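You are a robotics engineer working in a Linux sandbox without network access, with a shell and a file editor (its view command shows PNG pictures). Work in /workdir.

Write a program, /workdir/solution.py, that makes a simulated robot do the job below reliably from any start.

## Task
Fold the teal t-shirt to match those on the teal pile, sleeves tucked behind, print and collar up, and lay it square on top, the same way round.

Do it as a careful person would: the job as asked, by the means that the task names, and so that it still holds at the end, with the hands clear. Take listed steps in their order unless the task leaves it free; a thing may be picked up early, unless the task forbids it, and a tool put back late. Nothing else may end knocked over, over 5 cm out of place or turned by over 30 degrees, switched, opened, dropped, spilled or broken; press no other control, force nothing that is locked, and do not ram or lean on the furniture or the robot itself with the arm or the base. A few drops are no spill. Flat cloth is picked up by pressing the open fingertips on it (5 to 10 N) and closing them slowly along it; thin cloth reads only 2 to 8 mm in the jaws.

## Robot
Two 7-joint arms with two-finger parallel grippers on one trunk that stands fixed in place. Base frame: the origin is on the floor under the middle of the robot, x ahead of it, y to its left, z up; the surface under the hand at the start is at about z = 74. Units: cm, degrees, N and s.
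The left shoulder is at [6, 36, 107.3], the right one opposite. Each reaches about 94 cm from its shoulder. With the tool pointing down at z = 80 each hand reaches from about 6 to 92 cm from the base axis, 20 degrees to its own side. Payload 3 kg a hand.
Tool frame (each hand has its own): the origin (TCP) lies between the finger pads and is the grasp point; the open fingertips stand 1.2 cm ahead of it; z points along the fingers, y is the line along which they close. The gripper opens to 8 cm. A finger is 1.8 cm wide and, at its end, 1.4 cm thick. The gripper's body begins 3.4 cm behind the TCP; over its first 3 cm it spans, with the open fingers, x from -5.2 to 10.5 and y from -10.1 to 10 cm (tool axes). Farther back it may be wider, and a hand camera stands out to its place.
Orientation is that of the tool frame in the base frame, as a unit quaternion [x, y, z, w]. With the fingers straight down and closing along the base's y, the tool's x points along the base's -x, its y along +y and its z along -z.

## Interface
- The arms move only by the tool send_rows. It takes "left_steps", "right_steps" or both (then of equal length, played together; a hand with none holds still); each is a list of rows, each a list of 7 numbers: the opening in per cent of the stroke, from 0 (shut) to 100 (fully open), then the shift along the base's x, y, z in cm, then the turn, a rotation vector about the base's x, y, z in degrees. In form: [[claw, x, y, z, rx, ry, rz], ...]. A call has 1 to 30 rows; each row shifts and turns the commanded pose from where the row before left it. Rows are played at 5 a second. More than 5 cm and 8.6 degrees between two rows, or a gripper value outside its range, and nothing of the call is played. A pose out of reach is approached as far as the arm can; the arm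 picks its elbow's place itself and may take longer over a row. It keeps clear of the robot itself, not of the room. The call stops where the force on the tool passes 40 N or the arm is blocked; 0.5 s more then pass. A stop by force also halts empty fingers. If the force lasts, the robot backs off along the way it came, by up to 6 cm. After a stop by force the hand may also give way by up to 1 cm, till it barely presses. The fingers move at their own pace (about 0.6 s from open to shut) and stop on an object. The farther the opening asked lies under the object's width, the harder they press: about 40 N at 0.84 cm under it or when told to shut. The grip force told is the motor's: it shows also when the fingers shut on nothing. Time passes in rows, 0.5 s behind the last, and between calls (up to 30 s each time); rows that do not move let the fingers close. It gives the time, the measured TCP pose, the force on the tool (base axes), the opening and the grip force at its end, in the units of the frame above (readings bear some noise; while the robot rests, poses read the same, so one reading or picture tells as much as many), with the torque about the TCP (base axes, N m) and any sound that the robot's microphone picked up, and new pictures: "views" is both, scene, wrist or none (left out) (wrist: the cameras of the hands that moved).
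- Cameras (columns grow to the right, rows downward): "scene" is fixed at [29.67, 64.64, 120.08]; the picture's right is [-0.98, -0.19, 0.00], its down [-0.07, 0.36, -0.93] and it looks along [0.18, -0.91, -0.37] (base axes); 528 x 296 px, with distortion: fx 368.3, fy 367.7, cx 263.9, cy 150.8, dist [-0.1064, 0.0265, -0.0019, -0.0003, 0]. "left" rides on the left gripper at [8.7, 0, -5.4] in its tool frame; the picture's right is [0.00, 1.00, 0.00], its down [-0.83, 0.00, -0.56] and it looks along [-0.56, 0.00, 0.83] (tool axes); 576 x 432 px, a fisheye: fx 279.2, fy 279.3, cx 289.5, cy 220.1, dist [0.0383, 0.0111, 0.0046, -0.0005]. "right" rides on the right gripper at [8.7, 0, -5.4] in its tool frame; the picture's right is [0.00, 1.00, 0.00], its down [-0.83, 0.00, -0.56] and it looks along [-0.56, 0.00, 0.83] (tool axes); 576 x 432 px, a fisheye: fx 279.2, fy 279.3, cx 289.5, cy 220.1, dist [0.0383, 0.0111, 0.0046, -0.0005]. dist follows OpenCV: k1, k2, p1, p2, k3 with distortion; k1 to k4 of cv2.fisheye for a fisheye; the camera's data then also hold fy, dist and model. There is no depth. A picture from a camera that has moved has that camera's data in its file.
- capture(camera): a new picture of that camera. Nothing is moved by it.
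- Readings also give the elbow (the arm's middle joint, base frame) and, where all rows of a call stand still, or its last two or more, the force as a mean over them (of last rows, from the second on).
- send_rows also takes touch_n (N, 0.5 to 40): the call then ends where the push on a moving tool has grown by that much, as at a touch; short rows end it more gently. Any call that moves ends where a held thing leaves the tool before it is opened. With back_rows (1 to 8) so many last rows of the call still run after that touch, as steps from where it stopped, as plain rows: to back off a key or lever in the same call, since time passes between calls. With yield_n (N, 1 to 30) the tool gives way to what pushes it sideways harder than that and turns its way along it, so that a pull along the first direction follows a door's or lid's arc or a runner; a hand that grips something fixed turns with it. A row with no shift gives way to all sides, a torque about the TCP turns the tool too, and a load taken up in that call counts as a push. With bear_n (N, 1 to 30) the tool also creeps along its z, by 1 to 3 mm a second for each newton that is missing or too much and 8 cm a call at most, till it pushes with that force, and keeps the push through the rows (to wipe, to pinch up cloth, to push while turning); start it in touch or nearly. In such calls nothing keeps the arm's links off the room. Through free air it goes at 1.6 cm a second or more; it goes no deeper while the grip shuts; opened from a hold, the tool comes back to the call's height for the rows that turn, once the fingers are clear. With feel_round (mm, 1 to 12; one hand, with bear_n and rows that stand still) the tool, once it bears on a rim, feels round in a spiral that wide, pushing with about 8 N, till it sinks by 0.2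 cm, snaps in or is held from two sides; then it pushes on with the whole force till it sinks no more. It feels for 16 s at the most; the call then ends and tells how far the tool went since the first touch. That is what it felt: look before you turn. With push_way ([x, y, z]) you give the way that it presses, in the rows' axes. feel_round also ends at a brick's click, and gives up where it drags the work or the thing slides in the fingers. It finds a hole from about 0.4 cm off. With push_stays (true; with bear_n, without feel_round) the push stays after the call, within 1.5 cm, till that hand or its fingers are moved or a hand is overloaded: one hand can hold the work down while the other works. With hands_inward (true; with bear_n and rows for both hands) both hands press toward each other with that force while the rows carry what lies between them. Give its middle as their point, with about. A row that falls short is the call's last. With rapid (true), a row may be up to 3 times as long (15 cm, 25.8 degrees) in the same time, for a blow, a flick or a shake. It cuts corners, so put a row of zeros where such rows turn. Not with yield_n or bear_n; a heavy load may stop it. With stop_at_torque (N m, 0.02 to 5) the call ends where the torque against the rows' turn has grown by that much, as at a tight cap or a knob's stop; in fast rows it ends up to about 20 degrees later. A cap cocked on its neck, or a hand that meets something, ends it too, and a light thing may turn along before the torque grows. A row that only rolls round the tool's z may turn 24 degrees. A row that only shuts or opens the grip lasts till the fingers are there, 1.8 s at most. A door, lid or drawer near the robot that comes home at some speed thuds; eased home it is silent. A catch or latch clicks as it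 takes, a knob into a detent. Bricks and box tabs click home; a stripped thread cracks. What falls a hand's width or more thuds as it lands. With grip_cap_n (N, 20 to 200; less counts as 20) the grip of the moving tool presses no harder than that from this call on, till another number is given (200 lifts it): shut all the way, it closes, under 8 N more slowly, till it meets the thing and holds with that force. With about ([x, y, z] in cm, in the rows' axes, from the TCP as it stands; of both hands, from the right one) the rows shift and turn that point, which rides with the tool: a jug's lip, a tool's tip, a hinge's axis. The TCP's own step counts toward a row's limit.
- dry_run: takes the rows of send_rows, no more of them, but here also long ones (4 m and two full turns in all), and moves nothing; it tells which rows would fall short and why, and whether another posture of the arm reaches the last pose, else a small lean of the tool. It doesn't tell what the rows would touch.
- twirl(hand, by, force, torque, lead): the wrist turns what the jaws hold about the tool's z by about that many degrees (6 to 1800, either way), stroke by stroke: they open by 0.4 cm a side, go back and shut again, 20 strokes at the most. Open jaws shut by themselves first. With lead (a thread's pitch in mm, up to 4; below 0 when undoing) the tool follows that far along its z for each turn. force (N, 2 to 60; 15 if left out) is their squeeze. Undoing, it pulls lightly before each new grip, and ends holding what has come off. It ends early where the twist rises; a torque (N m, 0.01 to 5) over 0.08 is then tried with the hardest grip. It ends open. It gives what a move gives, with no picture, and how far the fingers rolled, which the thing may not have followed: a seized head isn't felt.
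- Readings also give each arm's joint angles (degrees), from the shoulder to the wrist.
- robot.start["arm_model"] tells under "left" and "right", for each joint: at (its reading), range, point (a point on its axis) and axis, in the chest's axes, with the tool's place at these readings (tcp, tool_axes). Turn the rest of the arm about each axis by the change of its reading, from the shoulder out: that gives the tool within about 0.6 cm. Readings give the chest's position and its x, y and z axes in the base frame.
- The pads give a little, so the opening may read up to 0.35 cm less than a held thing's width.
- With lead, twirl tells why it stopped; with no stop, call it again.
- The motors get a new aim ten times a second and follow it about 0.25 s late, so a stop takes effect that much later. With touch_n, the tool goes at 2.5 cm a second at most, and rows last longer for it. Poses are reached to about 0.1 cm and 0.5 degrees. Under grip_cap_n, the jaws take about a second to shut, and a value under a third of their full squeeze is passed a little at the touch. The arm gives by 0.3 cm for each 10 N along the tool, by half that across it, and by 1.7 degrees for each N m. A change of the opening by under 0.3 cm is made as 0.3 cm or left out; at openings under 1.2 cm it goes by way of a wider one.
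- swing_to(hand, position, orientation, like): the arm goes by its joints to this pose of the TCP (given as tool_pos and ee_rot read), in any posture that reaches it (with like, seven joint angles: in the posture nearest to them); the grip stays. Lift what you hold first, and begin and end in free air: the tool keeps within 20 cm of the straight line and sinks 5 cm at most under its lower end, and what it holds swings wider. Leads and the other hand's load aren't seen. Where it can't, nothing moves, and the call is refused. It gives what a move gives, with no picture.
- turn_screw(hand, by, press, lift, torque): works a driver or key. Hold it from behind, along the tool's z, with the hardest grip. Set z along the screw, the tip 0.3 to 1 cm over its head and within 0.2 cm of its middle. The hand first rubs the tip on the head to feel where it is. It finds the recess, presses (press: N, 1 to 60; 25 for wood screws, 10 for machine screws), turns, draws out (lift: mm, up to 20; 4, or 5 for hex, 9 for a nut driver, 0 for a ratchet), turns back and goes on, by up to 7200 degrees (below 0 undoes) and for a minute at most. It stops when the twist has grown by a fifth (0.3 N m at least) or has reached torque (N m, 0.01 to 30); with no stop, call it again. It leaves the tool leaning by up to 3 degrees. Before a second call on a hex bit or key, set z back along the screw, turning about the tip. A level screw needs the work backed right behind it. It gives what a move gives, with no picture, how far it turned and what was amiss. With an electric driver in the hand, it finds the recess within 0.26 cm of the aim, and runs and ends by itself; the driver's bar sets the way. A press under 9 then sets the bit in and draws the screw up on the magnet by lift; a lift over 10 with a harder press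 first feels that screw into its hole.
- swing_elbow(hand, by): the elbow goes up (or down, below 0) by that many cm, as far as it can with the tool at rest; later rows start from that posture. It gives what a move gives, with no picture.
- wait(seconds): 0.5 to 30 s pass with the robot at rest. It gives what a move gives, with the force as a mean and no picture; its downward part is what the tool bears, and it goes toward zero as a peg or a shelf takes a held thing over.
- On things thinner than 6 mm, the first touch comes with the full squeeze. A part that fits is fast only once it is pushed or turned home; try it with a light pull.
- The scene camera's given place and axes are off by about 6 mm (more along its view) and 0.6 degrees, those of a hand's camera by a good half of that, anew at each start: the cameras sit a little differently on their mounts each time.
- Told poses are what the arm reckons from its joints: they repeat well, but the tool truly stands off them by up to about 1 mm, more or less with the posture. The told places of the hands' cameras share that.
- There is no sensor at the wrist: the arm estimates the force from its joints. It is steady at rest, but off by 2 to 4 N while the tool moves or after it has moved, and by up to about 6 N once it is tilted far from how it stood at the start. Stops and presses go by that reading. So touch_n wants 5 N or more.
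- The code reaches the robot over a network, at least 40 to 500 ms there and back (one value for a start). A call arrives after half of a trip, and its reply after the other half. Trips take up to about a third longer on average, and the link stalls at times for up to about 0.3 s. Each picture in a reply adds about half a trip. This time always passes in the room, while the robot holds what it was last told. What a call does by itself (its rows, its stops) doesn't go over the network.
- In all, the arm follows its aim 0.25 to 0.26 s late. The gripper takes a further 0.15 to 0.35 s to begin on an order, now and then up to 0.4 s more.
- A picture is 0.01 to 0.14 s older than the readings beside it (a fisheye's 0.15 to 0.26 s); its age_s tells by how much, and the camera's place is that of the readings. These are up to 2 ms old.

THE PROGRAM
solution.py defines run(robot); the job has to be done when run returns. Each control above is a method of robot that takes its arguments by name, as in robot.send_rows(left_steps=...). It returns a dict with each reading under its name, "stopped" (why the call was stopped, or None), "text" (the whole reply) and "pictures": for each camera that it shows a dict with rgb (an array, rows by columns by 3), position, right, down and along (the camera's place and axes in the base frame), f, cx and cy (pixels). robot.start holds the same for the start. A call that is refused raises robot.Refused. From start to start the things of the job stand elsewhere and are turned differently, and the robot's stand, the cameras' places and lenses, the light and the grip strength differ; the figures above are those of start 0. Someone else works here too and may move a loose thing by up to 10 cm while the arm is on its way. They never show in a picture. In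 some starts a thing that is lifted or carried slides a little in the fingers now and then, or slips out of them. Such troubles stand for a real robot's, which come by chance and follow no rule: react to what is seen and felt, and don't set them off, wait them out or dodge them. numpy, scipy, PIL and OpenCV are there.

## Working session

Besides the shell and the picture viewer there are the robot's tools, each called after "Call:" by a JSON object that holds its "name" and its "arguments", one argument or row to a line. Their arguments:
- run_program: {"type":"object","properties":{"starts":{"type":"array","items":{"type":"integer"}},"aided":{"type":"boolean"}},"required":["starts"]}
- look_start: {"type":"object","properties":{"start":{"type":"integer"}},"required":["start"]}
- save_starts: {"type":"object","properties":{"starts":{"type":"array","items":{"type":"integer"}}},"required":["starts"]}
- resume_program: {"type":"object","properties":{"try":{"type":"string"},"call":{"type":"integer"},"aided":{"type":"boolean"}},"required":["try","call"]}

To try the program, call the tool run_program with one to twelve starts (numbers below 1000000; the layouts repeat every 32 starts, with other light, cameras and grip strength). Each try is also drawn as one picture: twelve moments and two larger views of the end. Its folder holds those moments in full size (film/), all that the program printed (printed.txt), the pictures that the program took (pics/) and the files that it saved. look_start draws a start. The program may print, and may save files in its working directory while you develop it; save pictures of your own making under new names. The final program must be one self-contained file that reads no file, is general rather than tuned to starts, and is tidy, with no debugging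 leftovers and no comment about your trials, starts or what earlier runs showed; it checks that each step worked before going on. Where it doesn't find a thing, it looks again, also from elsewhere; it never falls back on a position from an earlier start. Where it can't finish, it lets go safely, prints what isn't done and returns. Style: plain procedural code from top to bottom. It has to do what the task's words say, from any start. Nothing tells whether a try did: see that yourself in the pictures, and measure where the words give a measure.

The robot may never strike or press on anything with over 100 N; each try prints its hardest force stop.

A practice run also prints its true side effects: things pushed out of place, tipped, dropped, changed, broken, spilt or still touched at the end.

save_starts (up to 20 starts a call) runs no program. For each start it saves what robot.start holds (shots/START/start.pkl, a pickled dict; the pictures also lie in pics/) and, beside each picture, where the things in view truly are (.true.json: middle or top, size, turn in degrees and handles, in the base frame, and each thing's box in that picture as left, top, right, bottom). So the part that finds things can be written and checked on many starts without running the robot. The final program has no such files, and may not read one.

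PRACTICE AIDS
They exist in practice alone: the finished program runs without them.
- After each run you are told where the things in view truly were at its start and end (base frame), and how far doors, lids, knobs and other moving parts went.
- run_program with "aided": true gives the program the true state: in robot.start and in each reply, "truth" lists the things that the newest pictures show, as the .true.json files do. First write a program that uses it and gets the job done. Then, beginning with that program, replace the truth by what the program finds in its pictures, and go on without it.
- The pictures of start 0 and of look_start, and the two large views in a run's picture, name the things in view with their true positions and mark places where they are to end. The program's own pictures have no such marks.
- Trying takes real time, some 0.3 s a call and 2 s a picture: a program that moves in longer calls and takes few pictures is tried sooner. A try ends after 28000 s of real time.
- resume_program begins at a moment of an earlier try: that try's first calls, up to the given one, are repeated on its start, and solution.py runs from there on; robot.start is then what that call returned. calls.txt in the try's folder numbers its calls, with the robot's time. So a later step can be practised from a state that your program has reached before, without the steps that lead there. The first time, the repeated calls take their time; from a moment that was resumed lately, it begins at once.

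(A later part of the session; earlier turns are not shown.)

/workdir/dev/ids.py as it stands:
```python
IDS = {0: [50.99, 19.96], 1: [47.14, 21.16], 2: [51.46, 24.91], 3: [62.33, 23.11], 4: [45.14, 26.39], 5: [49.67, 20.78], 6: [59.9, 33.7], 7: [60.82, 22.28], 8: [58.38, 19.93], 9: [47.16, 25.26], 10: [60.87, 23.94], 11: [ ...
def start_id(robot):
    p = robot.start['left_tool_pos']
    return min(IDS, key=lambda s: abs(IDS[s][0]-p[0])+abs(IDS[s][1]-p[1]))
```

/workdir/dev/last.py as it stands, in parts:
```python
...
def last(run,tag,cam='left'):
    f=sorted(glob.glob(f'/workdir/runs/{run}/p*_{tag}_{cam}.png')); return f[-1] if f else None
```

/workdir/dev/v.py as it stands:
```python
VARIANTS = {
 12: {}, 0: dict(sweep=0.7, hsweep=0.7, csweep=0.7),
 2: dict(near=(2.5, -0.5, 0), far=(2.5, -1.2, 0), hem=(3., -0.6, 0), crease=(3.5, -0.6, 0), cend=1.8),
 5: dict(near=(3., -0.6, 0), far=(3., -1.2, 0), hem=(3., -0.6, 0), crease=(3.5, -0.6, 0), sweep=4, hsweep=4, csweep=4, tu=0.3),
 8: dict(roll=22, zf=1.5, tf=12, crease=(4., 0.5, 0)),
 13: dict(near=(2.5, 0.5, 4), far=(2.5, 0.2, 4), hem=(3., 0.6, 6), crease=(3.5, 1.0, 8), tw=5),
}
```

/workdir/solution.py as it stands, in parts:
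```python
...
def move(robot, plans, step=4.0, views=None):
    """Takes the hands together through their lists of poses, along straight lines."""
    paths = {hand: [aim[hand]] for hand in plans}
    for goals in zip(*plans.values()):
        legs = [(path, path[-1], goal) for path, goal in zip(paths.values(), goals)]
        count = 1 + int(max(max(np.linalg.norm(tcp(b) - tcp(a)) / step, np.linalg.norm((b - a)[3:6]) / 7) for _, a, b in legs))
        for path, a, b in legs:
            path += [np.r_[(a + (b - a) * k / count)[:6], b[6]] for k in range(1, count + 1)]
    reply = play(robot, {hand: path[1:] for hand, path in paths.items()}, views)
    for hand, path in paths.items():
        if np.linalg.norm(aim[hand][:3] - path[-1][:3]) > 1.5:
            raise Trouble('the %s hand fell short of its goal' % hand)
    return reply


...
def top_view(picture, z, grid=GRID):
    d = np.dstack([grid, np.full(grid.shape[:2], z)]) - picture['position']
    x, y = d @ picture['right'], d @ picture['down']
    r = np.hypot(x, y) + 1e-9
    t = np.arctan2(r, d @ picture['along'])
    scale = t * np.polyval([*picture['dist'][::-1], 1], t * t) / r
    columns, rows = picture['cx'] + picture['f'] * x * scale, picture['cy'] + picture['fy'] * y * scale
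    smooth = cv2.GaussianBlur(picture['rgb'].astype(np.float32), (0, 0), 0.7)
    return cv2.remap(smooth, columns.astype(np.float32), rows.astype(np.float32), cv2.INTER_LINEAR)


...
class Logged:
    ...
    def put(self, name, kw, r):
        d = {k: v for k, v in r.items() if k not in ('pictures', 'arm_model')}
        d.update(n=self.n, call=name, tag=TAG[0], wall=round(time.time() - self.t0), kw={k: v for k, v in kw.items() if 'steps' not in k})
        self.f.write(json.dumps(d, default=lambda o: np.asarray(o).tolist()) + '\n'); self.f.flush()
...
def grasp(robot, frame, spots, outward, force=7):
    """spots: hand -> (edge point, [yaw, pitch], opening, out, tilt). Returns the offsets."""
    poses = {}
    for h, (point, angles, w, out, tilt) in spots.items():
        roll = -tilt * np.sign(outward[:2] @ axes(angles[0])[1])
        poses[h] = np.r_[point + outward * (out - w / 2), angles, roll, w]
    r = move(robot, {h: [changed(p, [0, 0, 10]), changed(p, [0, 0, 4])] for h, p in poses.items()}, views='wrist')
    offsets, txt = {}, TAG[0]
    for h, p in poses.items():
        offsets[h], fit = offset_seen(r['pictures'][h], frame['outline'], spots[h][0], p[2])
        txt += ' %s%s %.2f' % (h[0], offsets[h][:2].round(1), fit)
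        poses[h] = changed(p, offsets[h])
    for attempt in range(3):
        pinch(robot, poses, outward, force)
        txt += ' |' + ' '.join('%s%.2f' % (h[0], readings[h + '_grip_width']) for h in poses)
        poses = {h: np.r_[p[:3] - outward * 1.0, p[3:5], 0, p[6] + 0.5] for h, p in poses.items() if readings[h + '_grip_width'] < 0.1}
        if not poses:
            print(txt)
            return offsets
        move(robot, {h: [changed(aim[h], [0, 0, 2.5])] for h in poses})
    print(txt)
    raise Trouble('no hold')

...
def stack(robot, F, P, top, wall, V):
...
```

View /workdir/pics/m.png

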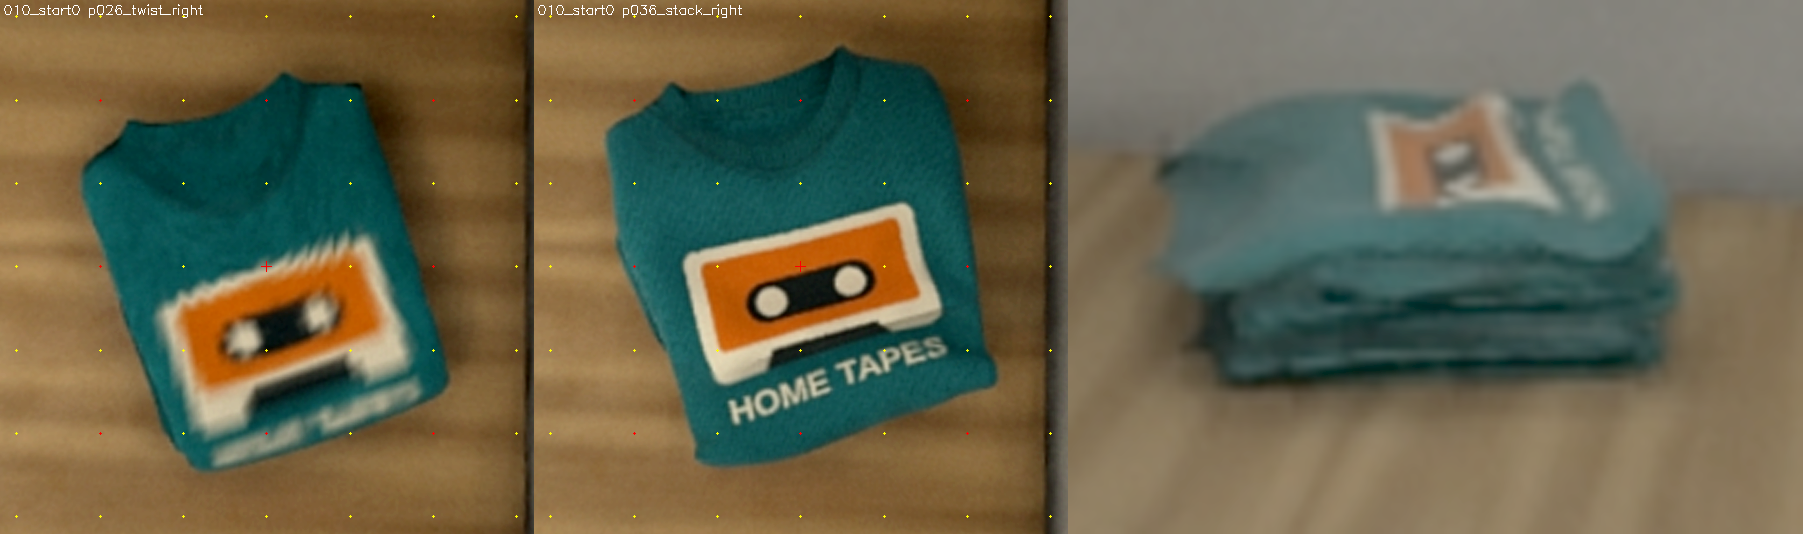

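```bash
cd /workdir/dev; cat > main.py <<'E'
"""Folds the teal t-shirt like those on the teal pile and lays it on top.

The shirt lies print down. Its sides are folded in and its hem is folded up to the shoulders.
The packet is turned round on the table, lifted by its crease and laid over the pile from the
far edge to the near one, which brings the print and the collar up.

A pose is [x, y, z of the fingertips, yaw, pitch, roll, opening], in cm and degrees.
A frame lies on a garment: u runs from its hem or crease towards the collar, v to the left.
"""
import cv2
import numpy as np
from scipy.spatial import cKDTree
from scipy.spatial.transform import Rotation

TABLE = 74.0
FINGERTIP = 1.2
HANDS = ('left', 'right')
SIDE = {'left': 1, 'right': -1}
DOWN = Rotation.from_quat([0, 1, 0, 0])
LOOKOUT = {'left': np.array([46., 12, 119, 0, 15, 0, 8]), 'right': np.array([46., -32, 116, 0, 15, 0, 8])}
CELL = 0.15
GRID = np.stack(np.meshgrid(np.arange(8, 100, CELL), np.arange(-76, 52, CELL)), -1)
V = dict(force=10, un=2.2, du=-0.5, near=(3., 0.6, 0.3), far=(3., 0.3, 0.3), fn=0.1, ff=0.7, k=0.85, zn=0.9, zf=1.5, roll=22, open=2.0, sweep=2.0, maxroll=6,
         hin=1.7, hyaw=90, hp=30, hem=(3.5, 0.7, 0.5), hc=0.8, hz=2.6, hk=0.75, hopen=2.5, hsweep=1.0, hroll=0, tf=9, extra=1.0,
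         cin=1.7, crease=(4., 1.0, 0.7), cend=2.5, over=1.5, cz=1.6, copen=2.4, csweep=2.5, croll=0)

readings = {}
aim = {}


class Trouble(Exception):
    """A step did not work."""


# ---------------------------------------------------------------- moving

def attitude(pose):
    return Rotation.from_euler('ZYX', pose[3:6], degrees=True) * DOWN


def tcp(pose):
    return pose[:3] - attitude(pose).apply([0, 0, FINGERTIP])


def changed(pose, shift=(0, 0, 0), opening=None):
    return np.r_[pose[:3] + shift, pose[3:6], pose[6] if opening is None else opening]


def note(reply):
    """Keeps the readings of a reply and the poses that they give."""
    readings.update(reply)
    for hand in HANDS:
        turn = Rotation.from_quat(readings[hand + '_ee_rot'])
        angles = (turn * DOWN.inv()).as_euler('ZYX', degrees=True)
        old = aim.get(hand, LOOKOUT[hand])
        angles[0] = old[3] + (angles[0] - old[3] + 180) % 360 - 180
        aim[hand] = np.r_[readings[hand + '_tool_pos'] + turn.apply([0, 0, FINGERTIP]), angles, old[6]]
    if reply.get('stopped'):
        raise Trouble(reply['stopped'])
    return reply.get('pictures')


CHUNK = 30
def play(robot, paths, views=None, **options):
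    """Sends one row for each pose of the hands' paths."""
    count = len(next(iter(paths.values())))
    for first in range(0, count, CHUNK):
        for hand, path in paths.items():
            rows = options[hand + '_steps'] = []
            for pose in path[first:first + CHUNK]:
                turn = (attitude(pose) * attitude(aim[hand]).inv()).as_rotvec(degrees=True)
                rows.append(np.r_[np.clip(pose[6] * 12.5, 0, 100), tcp(pose) - tcp(aim[hand]), turn].tolist())
                aim[hand] = pose
        if views and first + CHUNK >= count:
            options['views'] = views
        pictures = note(robot.send_rows(**options))
    return pictures


def move(robot, plans, step=4.0, views=None):
    """Takes the hands together through their lists of poses, along straight lines."""
    paths = {hand: [aim[hand]] for hand in plans}
    for goals in zip(*plans.values()):
        legs = [(path, path[-1], goal) for path, goal in zip(paths.values(), goals)]
        count = 1 + int(max(max(np.linalg.norm(tcp(b) - tcp(a)) / step, np.linalg.norm((b - a)[3:6]) / 7) for _, a, b in legs))
        for path, a, b in legs:
            path += [changed(a + (b - a) * k / count, opening=b[6]) for k in range(1, count + 1)]
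    pictures = play(robot, {hand: path[1:] for hand, path in paths.items()}, views)
    for hand, path in paths.items():
        if np.linalg.norm(aim[hand][:3] - path[-1][:3]) > 1.5:
            raise Trouble('the %s hand fell short of its goal' % hand)
    return pictures


def take_posture(robot, hand, pose, joints):
    aim[hand] = pose
    note(robot.swing_to(hand=hand, position=tcp(pose).tolist(), orientation=attitude(pose).as_quat().tolist(), like=joints))


def arc(start, end, rise, count):
    """Half an ellipse from one pose to another; a rise of 1 makes it a half circle."""
    path = []
    for t in np.linspace(0, np.pi, count + 1)[1:]:
        pose = start + (end - start) * (1 - np.cos(t)) / 2
        pose[2] = start[2] + (end - start)[2] * t / np.pi + rise * np.linalg.norm((end - start)[:2]) / 2 * np.sin(t)
        path.append(pose)
    return path


def stretch(hand, pose):
    """The distance from shoulder to wrist that a pose needs; the arm spans 21 to 71 cm."""
    along = attitude(pose).apply([0, 0, 1])
    d = tcp(pose) - 20.7 * along - [6, 36 * SIDE[hand], 107.3]
    return np.hypot(d @ along, np.linalg.norm(np.cross(d, along)) - 8.8)


# ---------------------------------------------------------------- seeing

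def axes(angle):
    c, s = np.cos(np.radians(angle)), np.sin(np.radians(angle))
    return np.array([[c, s], [-s, c]])


def way(frame, u, v):
    return np.r_[np.array([u, v]) @ axes(frame['angle']), 0]


def at(frame, u, v, z):
    return np.r_[frame['origin'], z] + way(frame, u, v)


def middle(frame, z=0):
    return at(frame, frame['length'] / 2, 0, z)


def local(frame, points):
    return (points[..., :2] - frame['origin']) @ axes(frame['angle']).T


def cells(points):
    return np.round((points[..., :2] - GRID[0, 0]) / CELL).astype(np.int32)


def inside(outline):
    return cv2.fillPoly(np.zeros(GRID.shape[:2], np.uint8), [cells(outline)], 1) > 0


def top_view(picture, z, grid=GRID):
    """What a hand's camera shows at the grid's points on the level z."""
    d = np.dstack([grid, np.full(grid.shape[:2], z)]) - picture['position']
    x, y = d @ picture['right'], d @ picture['down']
    r = np.hypot(x, y) + 1e-9
    t = np.arctan2(r, d @ picture['along'])
    scale = t * np.polyval([*picture['dist'][::-1], 1], t * t) / r
    columns, rows = picture['cx'] + picture['f'] * x * scale, picture['cy'] + picture['fy'] * y * scale
    smooth = cv2.GaussianBlur(picture['rgb'].astype(np.float32), (0, 0), 0.7)
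    return cv2.remap(smooth, columns.astype(np.float32), rows.astype(np.float32), cv2.INTER_LINEAR)


def tealness(image):
    cool = (image[..., 1] + image[..., 2]) / 2
    return (cool - image[..., 0]) / (cool + image[..., 0] + 8)


def teal_outlines(picture, z):
    """The outlines of the teal things that are large enough to be shirts, the largest first."""
    image = top_view(picture, z)
    teal = tealness(image)
    green = (image[..., 1] - image[..., 2]) / (image[..., 1] + image[..., 2] + 8)
    cloth, wood = teal > 0.18, teal < -0.08
    if not cloth.any() or not wood.any():
        return []
    mask = (teal > 0.55 * np.median(teal[cloth]) + 0.45 * np.median(teal[wood])) & (green < np.median(green[cloth]) + 0.1)
    mask = cv2.morphologyEx(mask.astype(np.uint8), cv2.MORPH_OPEN, np.ones((3, 3), np.uint8))
    contours = cv2.findContours(mask, cv2.RETR_EXTERNAL, cv2.CHAIN_APPROX_NONE)[0]
    outlines = [GRID[c[:, 0, 1], c[:, 0, 0]].astype(np.float32) for c in contours]
    return sorted((o for o in outlines if cv2.contourArea(o) > 100), key=cv2.contourArea, reverse=True)


def fit_frame(outline, angle, part=(0.1, 0.8), share=0.5):
    """Fits a frame to an outline's sides over that part of its length; u runs along the
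    right side for a share of 0, along the left one for 1."""
    points = GRID[inside(outline)]
    weights = np.array([share, 1 - share])
    for _ in range(4):
        p = points @ axes(angle).T
        u = p[:, 0].min() + np.ptp(p[:, 0]) * np.linspace(*part, 24)
        cuts = [p[abs(p[:, 0] - a) < CELL, 1] for a in u]
        sides = np.array([[cut.max(), cut.min()] for cut in cuts])
        slopes = np.median(sides[8:] - sides[:-8], axis=0) / (u[8] - u[0])
        angle += np.degrees(np.arctan(slopes @ weights))
    left, right = np.median(sides, axis=0)
    start = np.median([p[abs(p[:, 1] - v) < CELL, 0].min() for v in right + (left - right) * np.linspace(0.1, 0.9, 17)])
    origin = np.array([start, weights @ [left, right]]) @ axes(angle)
    return dict(origin=origin, angle=angle, width=left - right, length=p[:, 0].max() - start, outline=outline)


def shirt_angle(outline):
    """An open shirt is symmetric, and its sleeves lie nearer to the collar than to the hem."""
    p = outline[::4] - GRID[inside(outline)].mean(0)
    tree = cKDTree(p)
    angle = min(range(180), key=lambda a: tree.query((p @ axes(a).T * [1, -1]) @ axes(a))[0].mean())
    p = p @ axes(angle).T
    return angle if p[np.argmax(abs(p[:, 1])), 0] > 0 else angle - 180


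def box_angle(outline, guess):
    return guess + (cv2.minAreaRect(outline)[2] - guess + 45) % 90 - 45


def side_at(frame, u, side):
    p = local(frame, frame['outline'])
    return side * np.max(side * p[abs(p[:, 0] - u) < 0.5, 1])


def find_walls(picture):
    """Where the wood ends: x at the wall behind the table, y at the wall to its right."""
    teal = tealness(top_view(picture, TABLE))
    xs, ys = GRID[0, :, 0], GRID[:, 0, 1]
    ahead = abs(ys - picture['position'][1]) < 12
    wood = teal < 0.7 * np.percentile(teal[ahead][:, (xs > 45) & (xs < 75)], 15)
    back = xs[wood[ahead].mean(0) > 0.4].max()
    return back, ys[wood[:, (xs > back - 22) & (xs < back - 8)].mean(1) > 0.5].min()


def offset_seen(picture, outline, point):
    """How far the cloth round a point of its outline lies from there; None if it is gone."""
    half, search = 40, 20
    i, j = cells(point)
    clear_of_fingers = dict(picture, rgb=picture['rgb'][:int(picture['cy']) + 70])
    teal = tealness(top_view(clear_of_fingers, point[2], GRID[j - half:j + half + 1, i - half:i + half + 1]))
    seen = (teal > 0.15).astype(np.float32) - (teal < -0.05)
    expected = np.pad(inside(outline), search)[j - half:j + half + 2 * search + 1, i - half:i + half + 2 * search + 1]
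    score = cv2.matchTemplate(expected.astype(np.float32) * 2 - 1, seen, cv2.TM_CCORR) / (abs(seen).sum() + 1)
    _, best, _, place = cv2.minMaxLoc(score)
    shift = search - np.array(place)
    return np.r_[shift * CELL, 0] if best > 0.85 and abs(shift).max() < search else None


def look_at_shirt(robot, z, last=None):
    """The outline of the shirt: the one nearest to where it was last, or the largest."""
    for shift in ([0, 0, 0], [-4, -8, 4], [4, 10, 4]):
        outlines = teal_outlines(move(robot, {'left': [changed(LOOKOUT['left'], shift)]}, views='wrist')['left'], z)
        if last is not None:
            outlines = sorted(outlines, key=lambda o: np.linalg.norm(o.mean(0) - last[:2]))
        if outlines and cv2.contourArea(outlines[0]) > 280 and (last is None or np.linalg.norm(outlines[0].mean(0) - last[:2]) < 25):
            return outlines[0]
    raise Trouble('the shirt is not to be seen')


def look_at_pile(robot, point, wall, top):
    """Looks from straight above the pile; gives its frame and the picture."""
    for shift in ([0, 0, 0], [0, 4, 8], [6, 8, 12]):
        above = np.r_[point[0] + 6, max(point[1], wall + 13), top + 30, 0, 22, 0, 8]
        picture = move(robot, {'right': [changed(above, shift)]}, views='wrist')['right']
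        for outline in sorted(teal_outlines(picture, top - 0.8), key=lambda o: o[:, 1].mean())[:1]:
            hull = cv2.convexHull(outline)[:, 0]
            if 280 < cv2.contourArea(hull) < 900:
                return fit_frame(hull, box_angle(hull, 0)), picture
    raise Trouble('the pile is not to be seen')


def pile_height(frame, pictures):
    """The level on which two pictures agree best about the pile's print."""
    u, v = np.meshgrid(np.arange(2, frame['length'] - 4, 0.2), np.arange(-6, 6, 0.2))
    grid = frame['origin'] + np.dstack([u, v]) @ axes(frame['angle'])
    return max(np.arange(TABLE + 1, TABLE + 14, 0.2), key=lambda z: np.corrcoef([tealness(top_view(p, z, grid)).ravel() for p in pictures])[0, 1])


def survey(robot):
    """Finds the walls and the pile, with its height."""
    first = move(robot, {hand: [LOOKOUT[hand]] for hand in HANDS}, views='wrist')['right']
    back, wall = find_walls(first)
    outlines = teal_outlines(first, TABLE + 3)
    point = min((o.mean(0) for o in outlines), key=lambda p: p[1], default=LOOKOUT['right'])
    pile, above = look_at_pile(robot, point, wall, TABLE + 4)
    aside = move(robot, {'right': [changed(aim['right'], [0, 14, 0])]}, views='wrist')['right']
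    top = pile_height(pile, (above, aside)) + 0.3
    move(robot, {'right': [LOOKOUT['right']]})
    return dict(pile, top=top, back=back, wall=wall)


# ---------------------------------------------------------------- holding cloth

def holds(hand):
    return 0.08 < readings[hand + '_grip_width'] < 2


def pinch(robot, poses, outward, steps):
    """Presses the open fingertips down and draws the outer one to the inner one. The hand
    rolls so that the outer finger stays lower by the cloth's step."""
    move(robot, {hand: [changed(pose, [0, 0, 2.5]), changed(pose, [0, 0, 0.7])] for hand, pose in poses.items()}, step=2)
    paths = {}
    for hand, pose in poses.items():
        paths[hand] = [aim[hand]] * 7
        for done in np.minimum(np.arange(1, 8) / 5, 1):
            row = changed(aim[hand], -outward * (pose[6] / 2 - 0.15) * done, pose[6] * (1 - done))
            row[5] += np.clip(roll_for(pose[3], outward, steps[hand], row[6]) - pose[5], -V['maxroll'] / 2, V['maxroll'] / 2)
            paths[hand].append(row)
    play(robot, paths, bear_n=V['force'])


def roll_for(yaw, outward, step, opening):
    return -np.sign(outward[:2] @ axes(yaw)[1]) * np.degrees(step / (opening + 2.8))


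def grasp(robot, outline, spots, outward):
    """Takes the cloth by its edge. A spot is the point on the edge, yaw and pitch, the opening,
    the gap between the edge and the outer finger, and the cloth's step. Gives the offsets at
    which the close look found the spots, or None, with empty hands, if the cloth was moved."""
    poses = {}
    for hand, (point, yaw, pitch, opening, gap, step) in spots.items():
        poses[hand] = np.r_[point + outward * (gap - opening / 2), yaw, pitch, roll_for(yaw, outward, step, opening), opening]
    pictures = move(robot, {hand: [changed(pose, [0, 0, 9]), changed(pose, [0, 0, 4])] for hand, pose in poses.items()}, views='wrist')
    offsets = {hand: offset_seen(pictures[hand], outline, spots[hand][0]) for hand in spots}
    if any(offset is None for offset in offsets.values()):
        return None
    poses = {hand: changed(pose, offsets[hand]) for hand, pose in poses.items()}
    for inward in (0.0, 0.3, 0.8, 1.0):
        poses = {hand: changed(pose, -outward * inward, pose[6] + inward) for hand, pose in poses.items()}
        pinch(robot, poses, outward, {hand: spots[hand][5] for hand in poses})
        poses = {hand: pose for hand, pose in poses.items() if not holds(hand)}
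        if not poses:
            return offsets
        move(robot, {hand: [changed(aim[hand], [0, 0, 2.5])] for hand in poses})
    raise Trouble('the cloth gives no hold')


def release_path(pose, onward, opening, sweep):
    """Opens a little and strokes the upright end of the cloth over with the trailing finger."""
    return [changed(pose, onward * s + [0, 0, z], opening) for s, z in ((0, 0), (0.3, 0), (0.6, 0), (sweep, 0), (sweep + 0.3, 3))]


# ---------------------------------------------------------------- the steps

def fold_side(robot, frame, side, line):
    """Folds whatever lies beyond v = line over it. Tells whether there was something to fold."""
    far, near = HANDS[::side]
    p = local(frame, frame['outline'])
    upper = p[p[:, 0] > frame['length'] * 0.55]
    tip = upper[np.argmax(side * upper[:, 1])]
    edges = {near: (V['un'], side_at(frame, V['un'], side)), far: (tip[0] + V['du'], tip[1])}
    edges = {hand: edge for hand, edge in edges.items() if side * (edge[1] - line) > 2.2}
    if not edges:
        return False
    outward = way(frame, 0, side)
    spots = {hand: (at(frame, *edge, TABLE + 0.3), frame['angle'], 0, *V['near' if hand == near else 'far']) for hand, edge in edges.items()}
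    offsets = grasp(robot, frame['outline'], spots, outward)
    if offsets:
        paths = {}
        for hand in edges:
            slack, height, roll = (V['fn'], V['zn'], 0) if hand == near else (V['ff'], V['zf'] + 0.4 * (side < 0), side * V['roll'])
            end = changed(aim[hand], way(frame, 0, 2 * (line + side * slack - local(frame, aim[hand][:3] - offsets[hand])[1])) + [0, 0, height])
            end[5] = roll
            paths[hand] = arc(aim[hand], end, V['k'], 20)
        play(robot, paths)
        move(robot, {hand: release_path(aim[hand], -outward, V['open'], V['sweep']) for hand in edges}, step=1.2)
    plans = {}
    for hand in edges:
        up = np.r_[aim[hand][:2], TABLE + 14, frame['angle'], 0, 0, 8]
        plans[hand] = [up, changed(up, [4, 0, 5] - outward * 6 if hand == near else [-4, 0, 12] + outward * 22), LOOKOUT[hand]]
    move(robot, plans)
    return True


def fold_sides(robot, pile):
    """Folds both sides in, each measured from the opposite edge. Gives the strip's frame."""
    outline = look_at_shirt(robot, TABLE + 0.3)
    frame = fit_frame(outline, shirt_angle(outline), (0.05, 0.48))
    width = pile['width'] + 0.3
    for side, part, line in ((1, (0.05, 0.48), (frame['width'] + width) / 2), (-1, (0.1, 0.8), -width)):
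        for _ in range(5):
            frame = fit_frame(outline, frame['angle'], part, share=(1 - side) / 2)
            if not fold_side(robot, frame, side, line):
                break
            outline = look_at_shirt(robot, TABLE + 0.5, outline.mean(0))
        else:
            raise Trouble('a side of the shirt does not stay folded')
    return fit_frame(outline, frame['angle'])


def fold_hem(robot, strip, pile):
    """Lays the hem on the shoulders; the hands lean apart so that the arms have room."""
    ahead = way(strip, 1, 0)
    left, right = side_at(strip, 2.5, 1), side_at(strip, 2.5, -1)
    half = max(7.4, (left - right) / 2 - V['hin'])
    spots = {hand: (at(strip, 0, (left + right) / 2 + SIDE[hand] * half, TABLE + 0.6), strip['angle'] + V['hyaw'] * SIDE[hand], V['hp'], *V['hem']) for hand in HANDS}
    for hand, (point, yaw, pitch, opening, _, _) in spots.items():
        take_posture(robot, hand, np.r_[point + way(strip, 6, 7 * SIDE[hand]) + [0, 0, 11], yaw, pitch, 0, opening], [50, 15, 0, 148, 120, 25, 15 if V['hyaw'] > 0 else -160])
    offsets = grasp(robot, strip['outline'], spots, -ahead)
    if offsets:
        crease = strip['length'] - pile['length'] - V['extra'] - V['hc']
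        travel = {hand: 2 * (crease - local(strip, aim[hand][:3] - offsets[hand])[0]) for hand in HANDS}
        tow = at(strip, strip['length'], 0, 0)[0] + 11 - pile['back']
        if tow > 0:
            move(robot, {hand: [changed(aim[hand], [0, 0, 1]), changed(aim[hand], [0, 0, 1] - ahead * tow)] for hand in HANDS}, step=1.2)
        paths = {}
        for hand in HANDS:
            end = changed(aim[hand], ahead * travel[hand])
            end[2], end[5] = TABLE + V['hz'], roll_for(end[3], ahead, 1, 0) / 20.46 * V['hroll']
            paths[hand] = arc(aim[hand], end, V['hk'], 28)
        play(robot, paths)
        move(robot, {hand: release_path(aim[hand], ahead, V['hopen'], V['hsweep']) for hand in HANDS}, step=1.2)
    up = {hand: changed(aim[hand], [0, 2 * SIDE[hand], 10], 8) for hand in HANDS}
    move(robot, {hand: [up[hand], np.r_[54, up[hand][1] + 14 * SIDE[hand], 102, 0, 10, 0, 8], LOOKOUT[hand]] for hand in HANDS})


def turn_packet(robot, packet, goal, angle):
    """Presses the open fingertips on the packet and twists it to that angle and place."""
    start = np.r_[at(packet, packet['length'] * 0.45, 0, TABLE + 1.6), packet['angle'] - angle, 0, 0, 8]
    take_posture(robot, 'right', changed(start, [0, 0, 14]), [15, 20, 20, 130, 0, 30, 35 - start[3]])
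    move(robot, {'right': [changed(start, [0, 0, 1])]})
    play(robot, {'right': [aim['right']] * 7}, bear_n=V['tf'])
    start = aim['right']
    step = np.r_[goal - start[:2], 0, -start[3], 0, 0, 0]
    count = 3 + int(max(abs(step[3]) / 7.5, np.linalg.norm(step[:2]) / 0.8))
    play(robot, {'right': [start + step * k / count for k in range(1, count + 1)]}, bear_n=V['tf'])
    move(robot, {'right': [changed(aim['right'], [0, 0, 2]), changed(aim['right'], [0, 0, 14]), LOOKOUT['right']]})


def over_pile(pile, half, u, z, roll):
    """Both hands' poses with the crease at u over the pile, kept within reach and off the wall."""
    left = np.r_[at(pile, u, half, z), pile['angle'] - 90, -30, roll, 0]
    right = np.r_[at(pile, u, -half, z), pile['angle'] - 90, 0, roll, 0]
    room = right[1] - pile['wall'] - 6
    if room < 4:
        right[3] = -90 + np.clip(pile['angle'], -max(0, 5 * room), max(0, 5 * room))
    aside = np.r_[0, max(0, -room), 0, 0, 0, 0, 0]
    while stretch('right', right + aside) < 21.8 and right[5] > -16:
        right[5] -= 1
    while stretch('left', left + aside) > 70 and left[4] > -42:
        left[4] -= 1
    while stretch('left', left + aside) > 70:
        aside[1] += 0.3
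    return {'left': left + aside, 'right': right + aside}


def lift_packet(robot, packet, pile):
    """Takes the packet by the corners of its crease, which lies far, and lifts it till it hangs."""
    outward = way(packet, -1, 0)
    half = max(7.4, packet['width'] / 2 - V['cin'])
    spots = {hand: (at(packet, 0, -SIDE[hand] * half, TABLE + 1.2), packet['angle'] + 90, -18 * SIDE[hand], *V['crease']) for hand in HANDS}
    for hand, joints in (('left', [10, 30, 20, 120, 0, 30, -65]), ('right', [0, 30, 25, 120, 20, 30, 75])):
        point, yaw, pitch, opening, _, _ = spots[hand]
        take_posture(robot, hand, np.r_[point + [0, 7 * SIDE[hand], 11], yaw, pitch, 0, opening], joints)
    if not grasp(robot, packet['outline'], spots, outward):
        return False
    rise = pile['top'] + packet['length'] + 1 - aim['left'][2]
    turns = np.linspace(0, np.pi / 2, 17)[1:]
    play(robot, {hand: [changed(aim[hand], -outward * 10 * (1 - np.cos(t)) + [0, 0, rise * np.sin(t)]) for t in turns] for hand in HANDS})
    return True


def lay_packet(robot, packet, pile):
    """Sets the hanging collar on the pile's far edge and draws the crease to its near edge."""
    half = np.linalg.norm((aim['left'] - aim['right'])[:2]) / 2
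    top, hanging, far = pile['top'], packet['length'], pile['length'] + V['over']

    def follow(stations, step):
        move(robot, {hand: [poses[hand] for poses in stations] for hand in HANDS}, step)

    follow([over_pile(pile, half, far, top + hanging + 1, 15)], 2.5)
    slope = np.linspace([far - 1, top + hanging - 3, 15], [V['cend'] + 2, top + V['cz'] + 1, V['croll']], 5)
    follow([over_pile(pile, half, *station) for station in (*slope, (V['cend'], top + V['cz'], V['croll']))], 1.5)
    stroke = [over_pile(pile, half, pose[0], pose[2], V['croll']) for pose in release_path(np.r_[V['cend'], 0, top + V['cz'], 0, 0, 0, 0], np.array([-1, 0, 0]), 0, V['csweep'])]
    follow([{hand: changed(poses[hand], opening=V['copen']) for hand in HANDS} for poses in stroke], 1.2)
    left, right = changed(aim['left'], [4, 0, 8], 8), changed(aim['right'], [4, 1, 8], 8)
    move(robot, {'left': [left, changed(left, [4, 18, 8]), LOOKOUT['left']], 'right': [right, changed(right, [4, 7, 8]), LOOKOUT['right']]})


def do_job(robot):
    pile = survey(robot)
    packet = fold_sides(robot, pile)
    fold_hem(robot, packet, pile)
    outline = look_at_shirt(robot, TABLE + 1.2, at(packet, 0.7 * packet['length'], 0, 0))
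    packet = fit_frame(outline, packet['angle'])
    goal = np.array([52, max(-6, middle(pile)[1] + 32)])
    turn_packet(robot, packet, goal, -180)
    outline = look_at_shirt(robot, TABLE + 1.2, goal)
    packet = fit_frame(outline, box_angle(outline, -180))
    pile.update(look_at_pile(robot, middle(pile), pile['wall'], pile['top'])[0])
    if not lift_packet(robot, packet, pile):
        raise Trouble('moved')
    lay_packet(robot, packet, pile)
    look_at_pile(robot, middle(pile), pile['wall'], pile['top'] + 1.5)


def run(robot):
    note(robot.start)
    try:
        do_job(robot)
    except (Trouble, robot.Refused) as trouble:
        print('Not done:', trouble)
E
cat > hook.py <<'E'

import json, time, os
TAG = ['start']
class Logged:
    def __init__(self, robot):
        self._r = robot; self.start = robot.start; self.Refused = robot.Refused
        self.n = 0; self.t0 = time.time(); self.f = open('log.jsonl', 'w')
        self.put('start', {}, robot.start)
    def put(self, name, kw, r):
        d = {k: v for k, v in r.items() if k not in ('pictures', 'arm_model')}
        d.update(n=self.n, call=name, tag=TAG[0], wall=round(time.time() - self.t0), kw={k: v for k, v in kw.items() if 'steps' not in k})
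        self.f.write(json.dumps(d, default=lambda o: np.asarray(o).tolist()) + '\n'); self.f.flush()
    def __getattr__(self, name):
        def call(**kw):
            r = getattr(self._r, name)(**kw); self.n += 1; self.put(name, kw, r)
            for c, p in (r.get('pictures') or {}).items():
                fn = 'p%03d_%s_%s' % (self.n, TAG[0], c)
                cv2.imwrite(fn + '.png', p['rgb'][:, :, ::-1])
                json.dump({k: v for k, v in p.items() if k != 'rgb'}, open(fn + '.json', 'w'), default=lambda o: np.asarray(o).tolist())
            return r
        return call
def dbg(*a):
    with open('dbg.txt', 'a') as f: print(TAG[0], *a, file=f)
def _fr(f): return ' '.join('%s=%s' % (k[:3], np.round(v, 1)) for k, v in f.items() if np.size(v) < 4)
def _wrap(name, before=None, after=None):
    if name not in globals(): return
    f = globals()[name]
    def g(*a, **k):
        if before: before(*a, **k)
        r = f(*a, **k)
        if after: after(r, *a, **k)
        return r
    globals()[name] = g
def _tag(t):
    def b(*a, **k): TAG[0] = t
    return b
def _side(robot, frame, side, *a): TAG[0] = 'side1' if side > 0 else 'side2'
_wrap('fold_side', _side)
for _n, _t in (('fold_hem', 'half'), ('turn_packet', 'twist'), ('lift_packet', 'lift'), ('lay_packet', 'lay')): _wrap(_n, _tag(_t))
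_wrap('fit_frame', None, lambda r, *a, **k: dbg('frame', _fr(r)))
_wrap('survey', None, lambda r, *a, **k: dbg('survey', _fr(r)))
_wrap('offset_seen', None, lambda r, *a: dbg('offset', None if r is None else r[:2].round(1)))
_wrap('pinch', None, lambda r, robot, poses, *a: dbg('pinch', *['%s%.2f z%.2f' % (h[0], readings[h + '_grip_width'], aim[h][2]) for h in poses]))
_run = run
def run(robot):
    s = start_id(robot)
    if 'V' in globals(): V.update(VARIANTS.get(s, {})); dbg(VARIANTS.get(s, {}))
    (EXPERIMENT if 'EXPERIMENT' in globals() else _run)(Logged(robot))
E
cat > air.py <<'E'
CASES = [((25.6,4.5,2),(43.9,-39.9,11,-59.3)),((37.1,18,-17),(51.9,-34.7,-16,-54.2)),((33.5,-2.5,14.5),(40.5,-34.1,-2,-59.3)),((31.5,5.5,-10),(42.8,-37,-24,-59.3)),
         ((29.9,0.9,-1),(52,-49.9,10,-64.3)),((34.4,7,-6.5),(50.7,-40.5,25,-59.3)),((25.7,6.4,-2),(38.5,-33,0,-54.2)),((29.4,-1.6,8),(47.7,-47.4,18,-64.3))]
def EXPERIMENT(robot):
    global CHUNK, grasp, TABLE
    CHUNK = 6
    s = start_id(robot)
    note(robot.start)
    def grasp(robot, outline, spots, outward):
        poses = {}
        for hand, (point, yaw, pitch, opening, gap, step) in spots.items():
            poses[hand] = np.r_[point + outward * (gap - opening / 2), yaw, pitch, roll_for(yaw, outward, step, opening), opening]
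        move(robot, {h: [changed(p, [0, 0, 9]), changed(p, [0, 0, 4]), changed(p, -outward * 1.5 + [0, 0, 1.0])] for h, p in poses.items()})
        return {h: np.zeros(3) for h in spots}
    def rect(x, y, a, L, W):
        f = dict(origin=np.array([x, y], float), angle=a, length=L, width=W)
        e = np.linspace(0, 1, 100)[:, None]; c = [at(f, *p, 0)[:2] for p in ((0, W / 2), (L, W / 2), (L, -W / 2), (0, -W / 2))]
        f['outline'] = np.vstack([p + (q - p) * e for p, q in zip(c, c[1:] + c[:1])]).astype('f4'); return f
    def pr(robot, paths, views=None, **o):
        if 'bear_n' in o: o.pop('bear_n')
        return _play(robot, paths, None, **o)
    _play = play; globals()['play'] = pr
    for k in AIR[s]:
        (x, y, a), (px, py, pa, wall) = CASES[k]
        pile = rect(*(np.array([px, py]) - 10.6 * axes(pa)[0]), pa, 21.2, 18.2); pile.update(top=78.6, back=83.5 if k != 1 else 85, wall=wall)
        try:
            TAG[0] = 'case%d' % k
            move(robot, {h: [LOOKOUT[h]] for h in HANDS})
            fold_hem(robot, rect(x, y, a, 43.5, 18.3), pile)
            goal = np.array([52, max(-6, py + 32)])
            turn_packet(robot, rect(*(np.array([min(x, 28), y]) + 22 * axes(a)[0]), a, 22.3, 18.4), goal, -180)
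            packet = rect(goal[0] + 10, goal[1], -180, 22.3, 18.4)
            move(robot, {'right': [np.r_[px + 6, max(py, wall + 13), 108, 0, 22, 0, 8]]})
            lift_packet(robot, packet, pile); lay_packet(robot, packet, pile)
        except (Trouble, robot.Refused) as e:
            print(k, TAG[0], str(e)[:200]); break
AIR = {13: [4, 7], 1: [5, 0], 8: [3, 2], 4: [1, 6]}
E
echo "VARIANTS={}" > v.py; cat main.py ids.py v.py air.py hook.py > ../solution.py; python3 -c "exec(open('../solution.py').read())"
```

```text
(no output)
```

Call:
{"name": "run_program", "arguments": {
  "starts": [13,1,8,4]
}}

```text
start 13: the simulator could not run this start; take another

start 1: the program ran to its end; ended at 50 s after 28 calls; force stops 0; side effects: none; picture: runs/011_start1/film.png
truly, at the start (base frame, cm): teal band t-shirt middle [57.4, 4.4, 74.2], its own corners (two of the hem, then the upper outer ends) [[32.5, -9.5, 74.2], [36.3, 23.6, 74.2], [71.7, 28.2, 74.3], [66.0, -21.9, 74.3]], the middle of its top edge [77.6, 2.2, 74.2], 100% lying open; folded teal t-shirt middle [50.7, -40.5, 77.1], turned -65.0 degrees; folded teal t-shirt middle [51.4, -39.9, 75.0], turned -67.0 degrees; cleaning caddy middle [45.5, 49.0, 75.3], turned -90.0 degrees
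truly, at the end (base frame, cm): teal band t-shirt middle [57.4, 4.4, 74.2], its own corners (two of the hem, then the upper outer ends) [[32.5, -9.5, 74.2], [36.3, 23.6, 74.2], [71.7, 28.2, 74.3], [66.0, -21.9, 74.3]], the middle of its top edge [77.6, 2.2, 74.2], 100% lying open; folded teal t-shirt middle [50.7, -40.5, 77.1], turned -65.0 degrees; folded teal t-shirt middle [51.4, -39.9, 75.0], turned -67.0 degrees
5 twist stopped in row 3 (right hand): the arm was blocked (forearm on something outside); the commanded pose is now the measured one

start 8: the program ran to its end; ended at 53 s after 28 calls; force stops 0; side effects: none; picture: runs/011_start8/film.png
truly, at the start (base frame, cm): teal band t-shirt middle [54.3, 1.5, 74.2], its own corners (two of the hem, then the upper outer ends) [[28.6, -10.9, 74.2], [34.4, 21.9, 74.2], [70.0, 24.4, 74.3], [61.2, -25.4, 74.3]], the middle of its top edge [74.3, -2.0, 74.2], 100% lying open; folded teal t-shirt middle [42.8, -37.0, 77.1], turned -114.0 degrees; folded teal t-shirt middle [43.7, -36.6, 75.0], turned -117.0 degrees; cleaning caddy middle [45.6, 49.0, 75.3], turned -90.0 degrees
truly, at the end (base frame, cm): teal band t-shirt middle [54.3, 1.5, 74.2], its own corners (two of the hem, then the upper outer ends) [[28.6, -10.9, 74.2], [34.4, 21.9, 74.2], [70.0, 24.4, 74.3], [61.2, -25.4, 74.3]], the middle of its top edge [74.3, -2.0, 74.2], 100% lying open; folded teal t-shirt middle [42.8, -37.0, 77.1], turned -114.0 degrees; folded teal t-shirt middle [43.7, -36.6, 75.0], turned -117.0 degrees
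3 twist stopped in row 3 (right hand): the arm was blocked (forearm on something outside); the commanded pose is now the measured one

start 4: the program ran to its end; ended at 22 s after 11 calls; force stops 0; side effects: none; picture: runs/011_start4/film.png
truly, at the start (base frame, cm): teal band t-shirt middle [59.2, 11.0, 74.2], its own corners (two of the hem, then the upper outer ends) [[32.1, 2.1, 74.2], [42.1, 33.9, 74.2], [77.7, 31.7, 74.3], [62.6, -16.5, 74.3]], the middle of its top edge [78.5, 5.0, 74.2], 100% lying open; folded teal t-shirt middle [51.9, -34.7, 77.1], turned -106.0 degrees; folded teal t-shirt middle [52.9, -34.6, 75.0], turned -109.0 degrees; cleaning caddy middle [50.5, 54.0, 75.3], turned -90.0 degrees
truly, at the end (base frame, cm): teal band t-shirt middle [59.2, 11.0, 74.2], its own corners (two of the hem, then the upper outer ends) [[32.1, 2.1, 74.2], [42.1, 33.9, 74.2], [77.7, 31.7, 74.3], [62.6, -16.5, 74.3]], the middle of its top edge [78.5, 5.0, 74.2], 100% lying open; cleaning caddy middle [50.5, 54.0, 75.3], turned -90.0 degrees; folded teal t-shirt middle [51.9, -34.7, 77.1], turned -106.0 degrees; folded teal t-shirt middle [52.9, -34.6, 75.0], turned -109.0 degrees
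1 half row 1 steps farther than a row can; nothing moved
```

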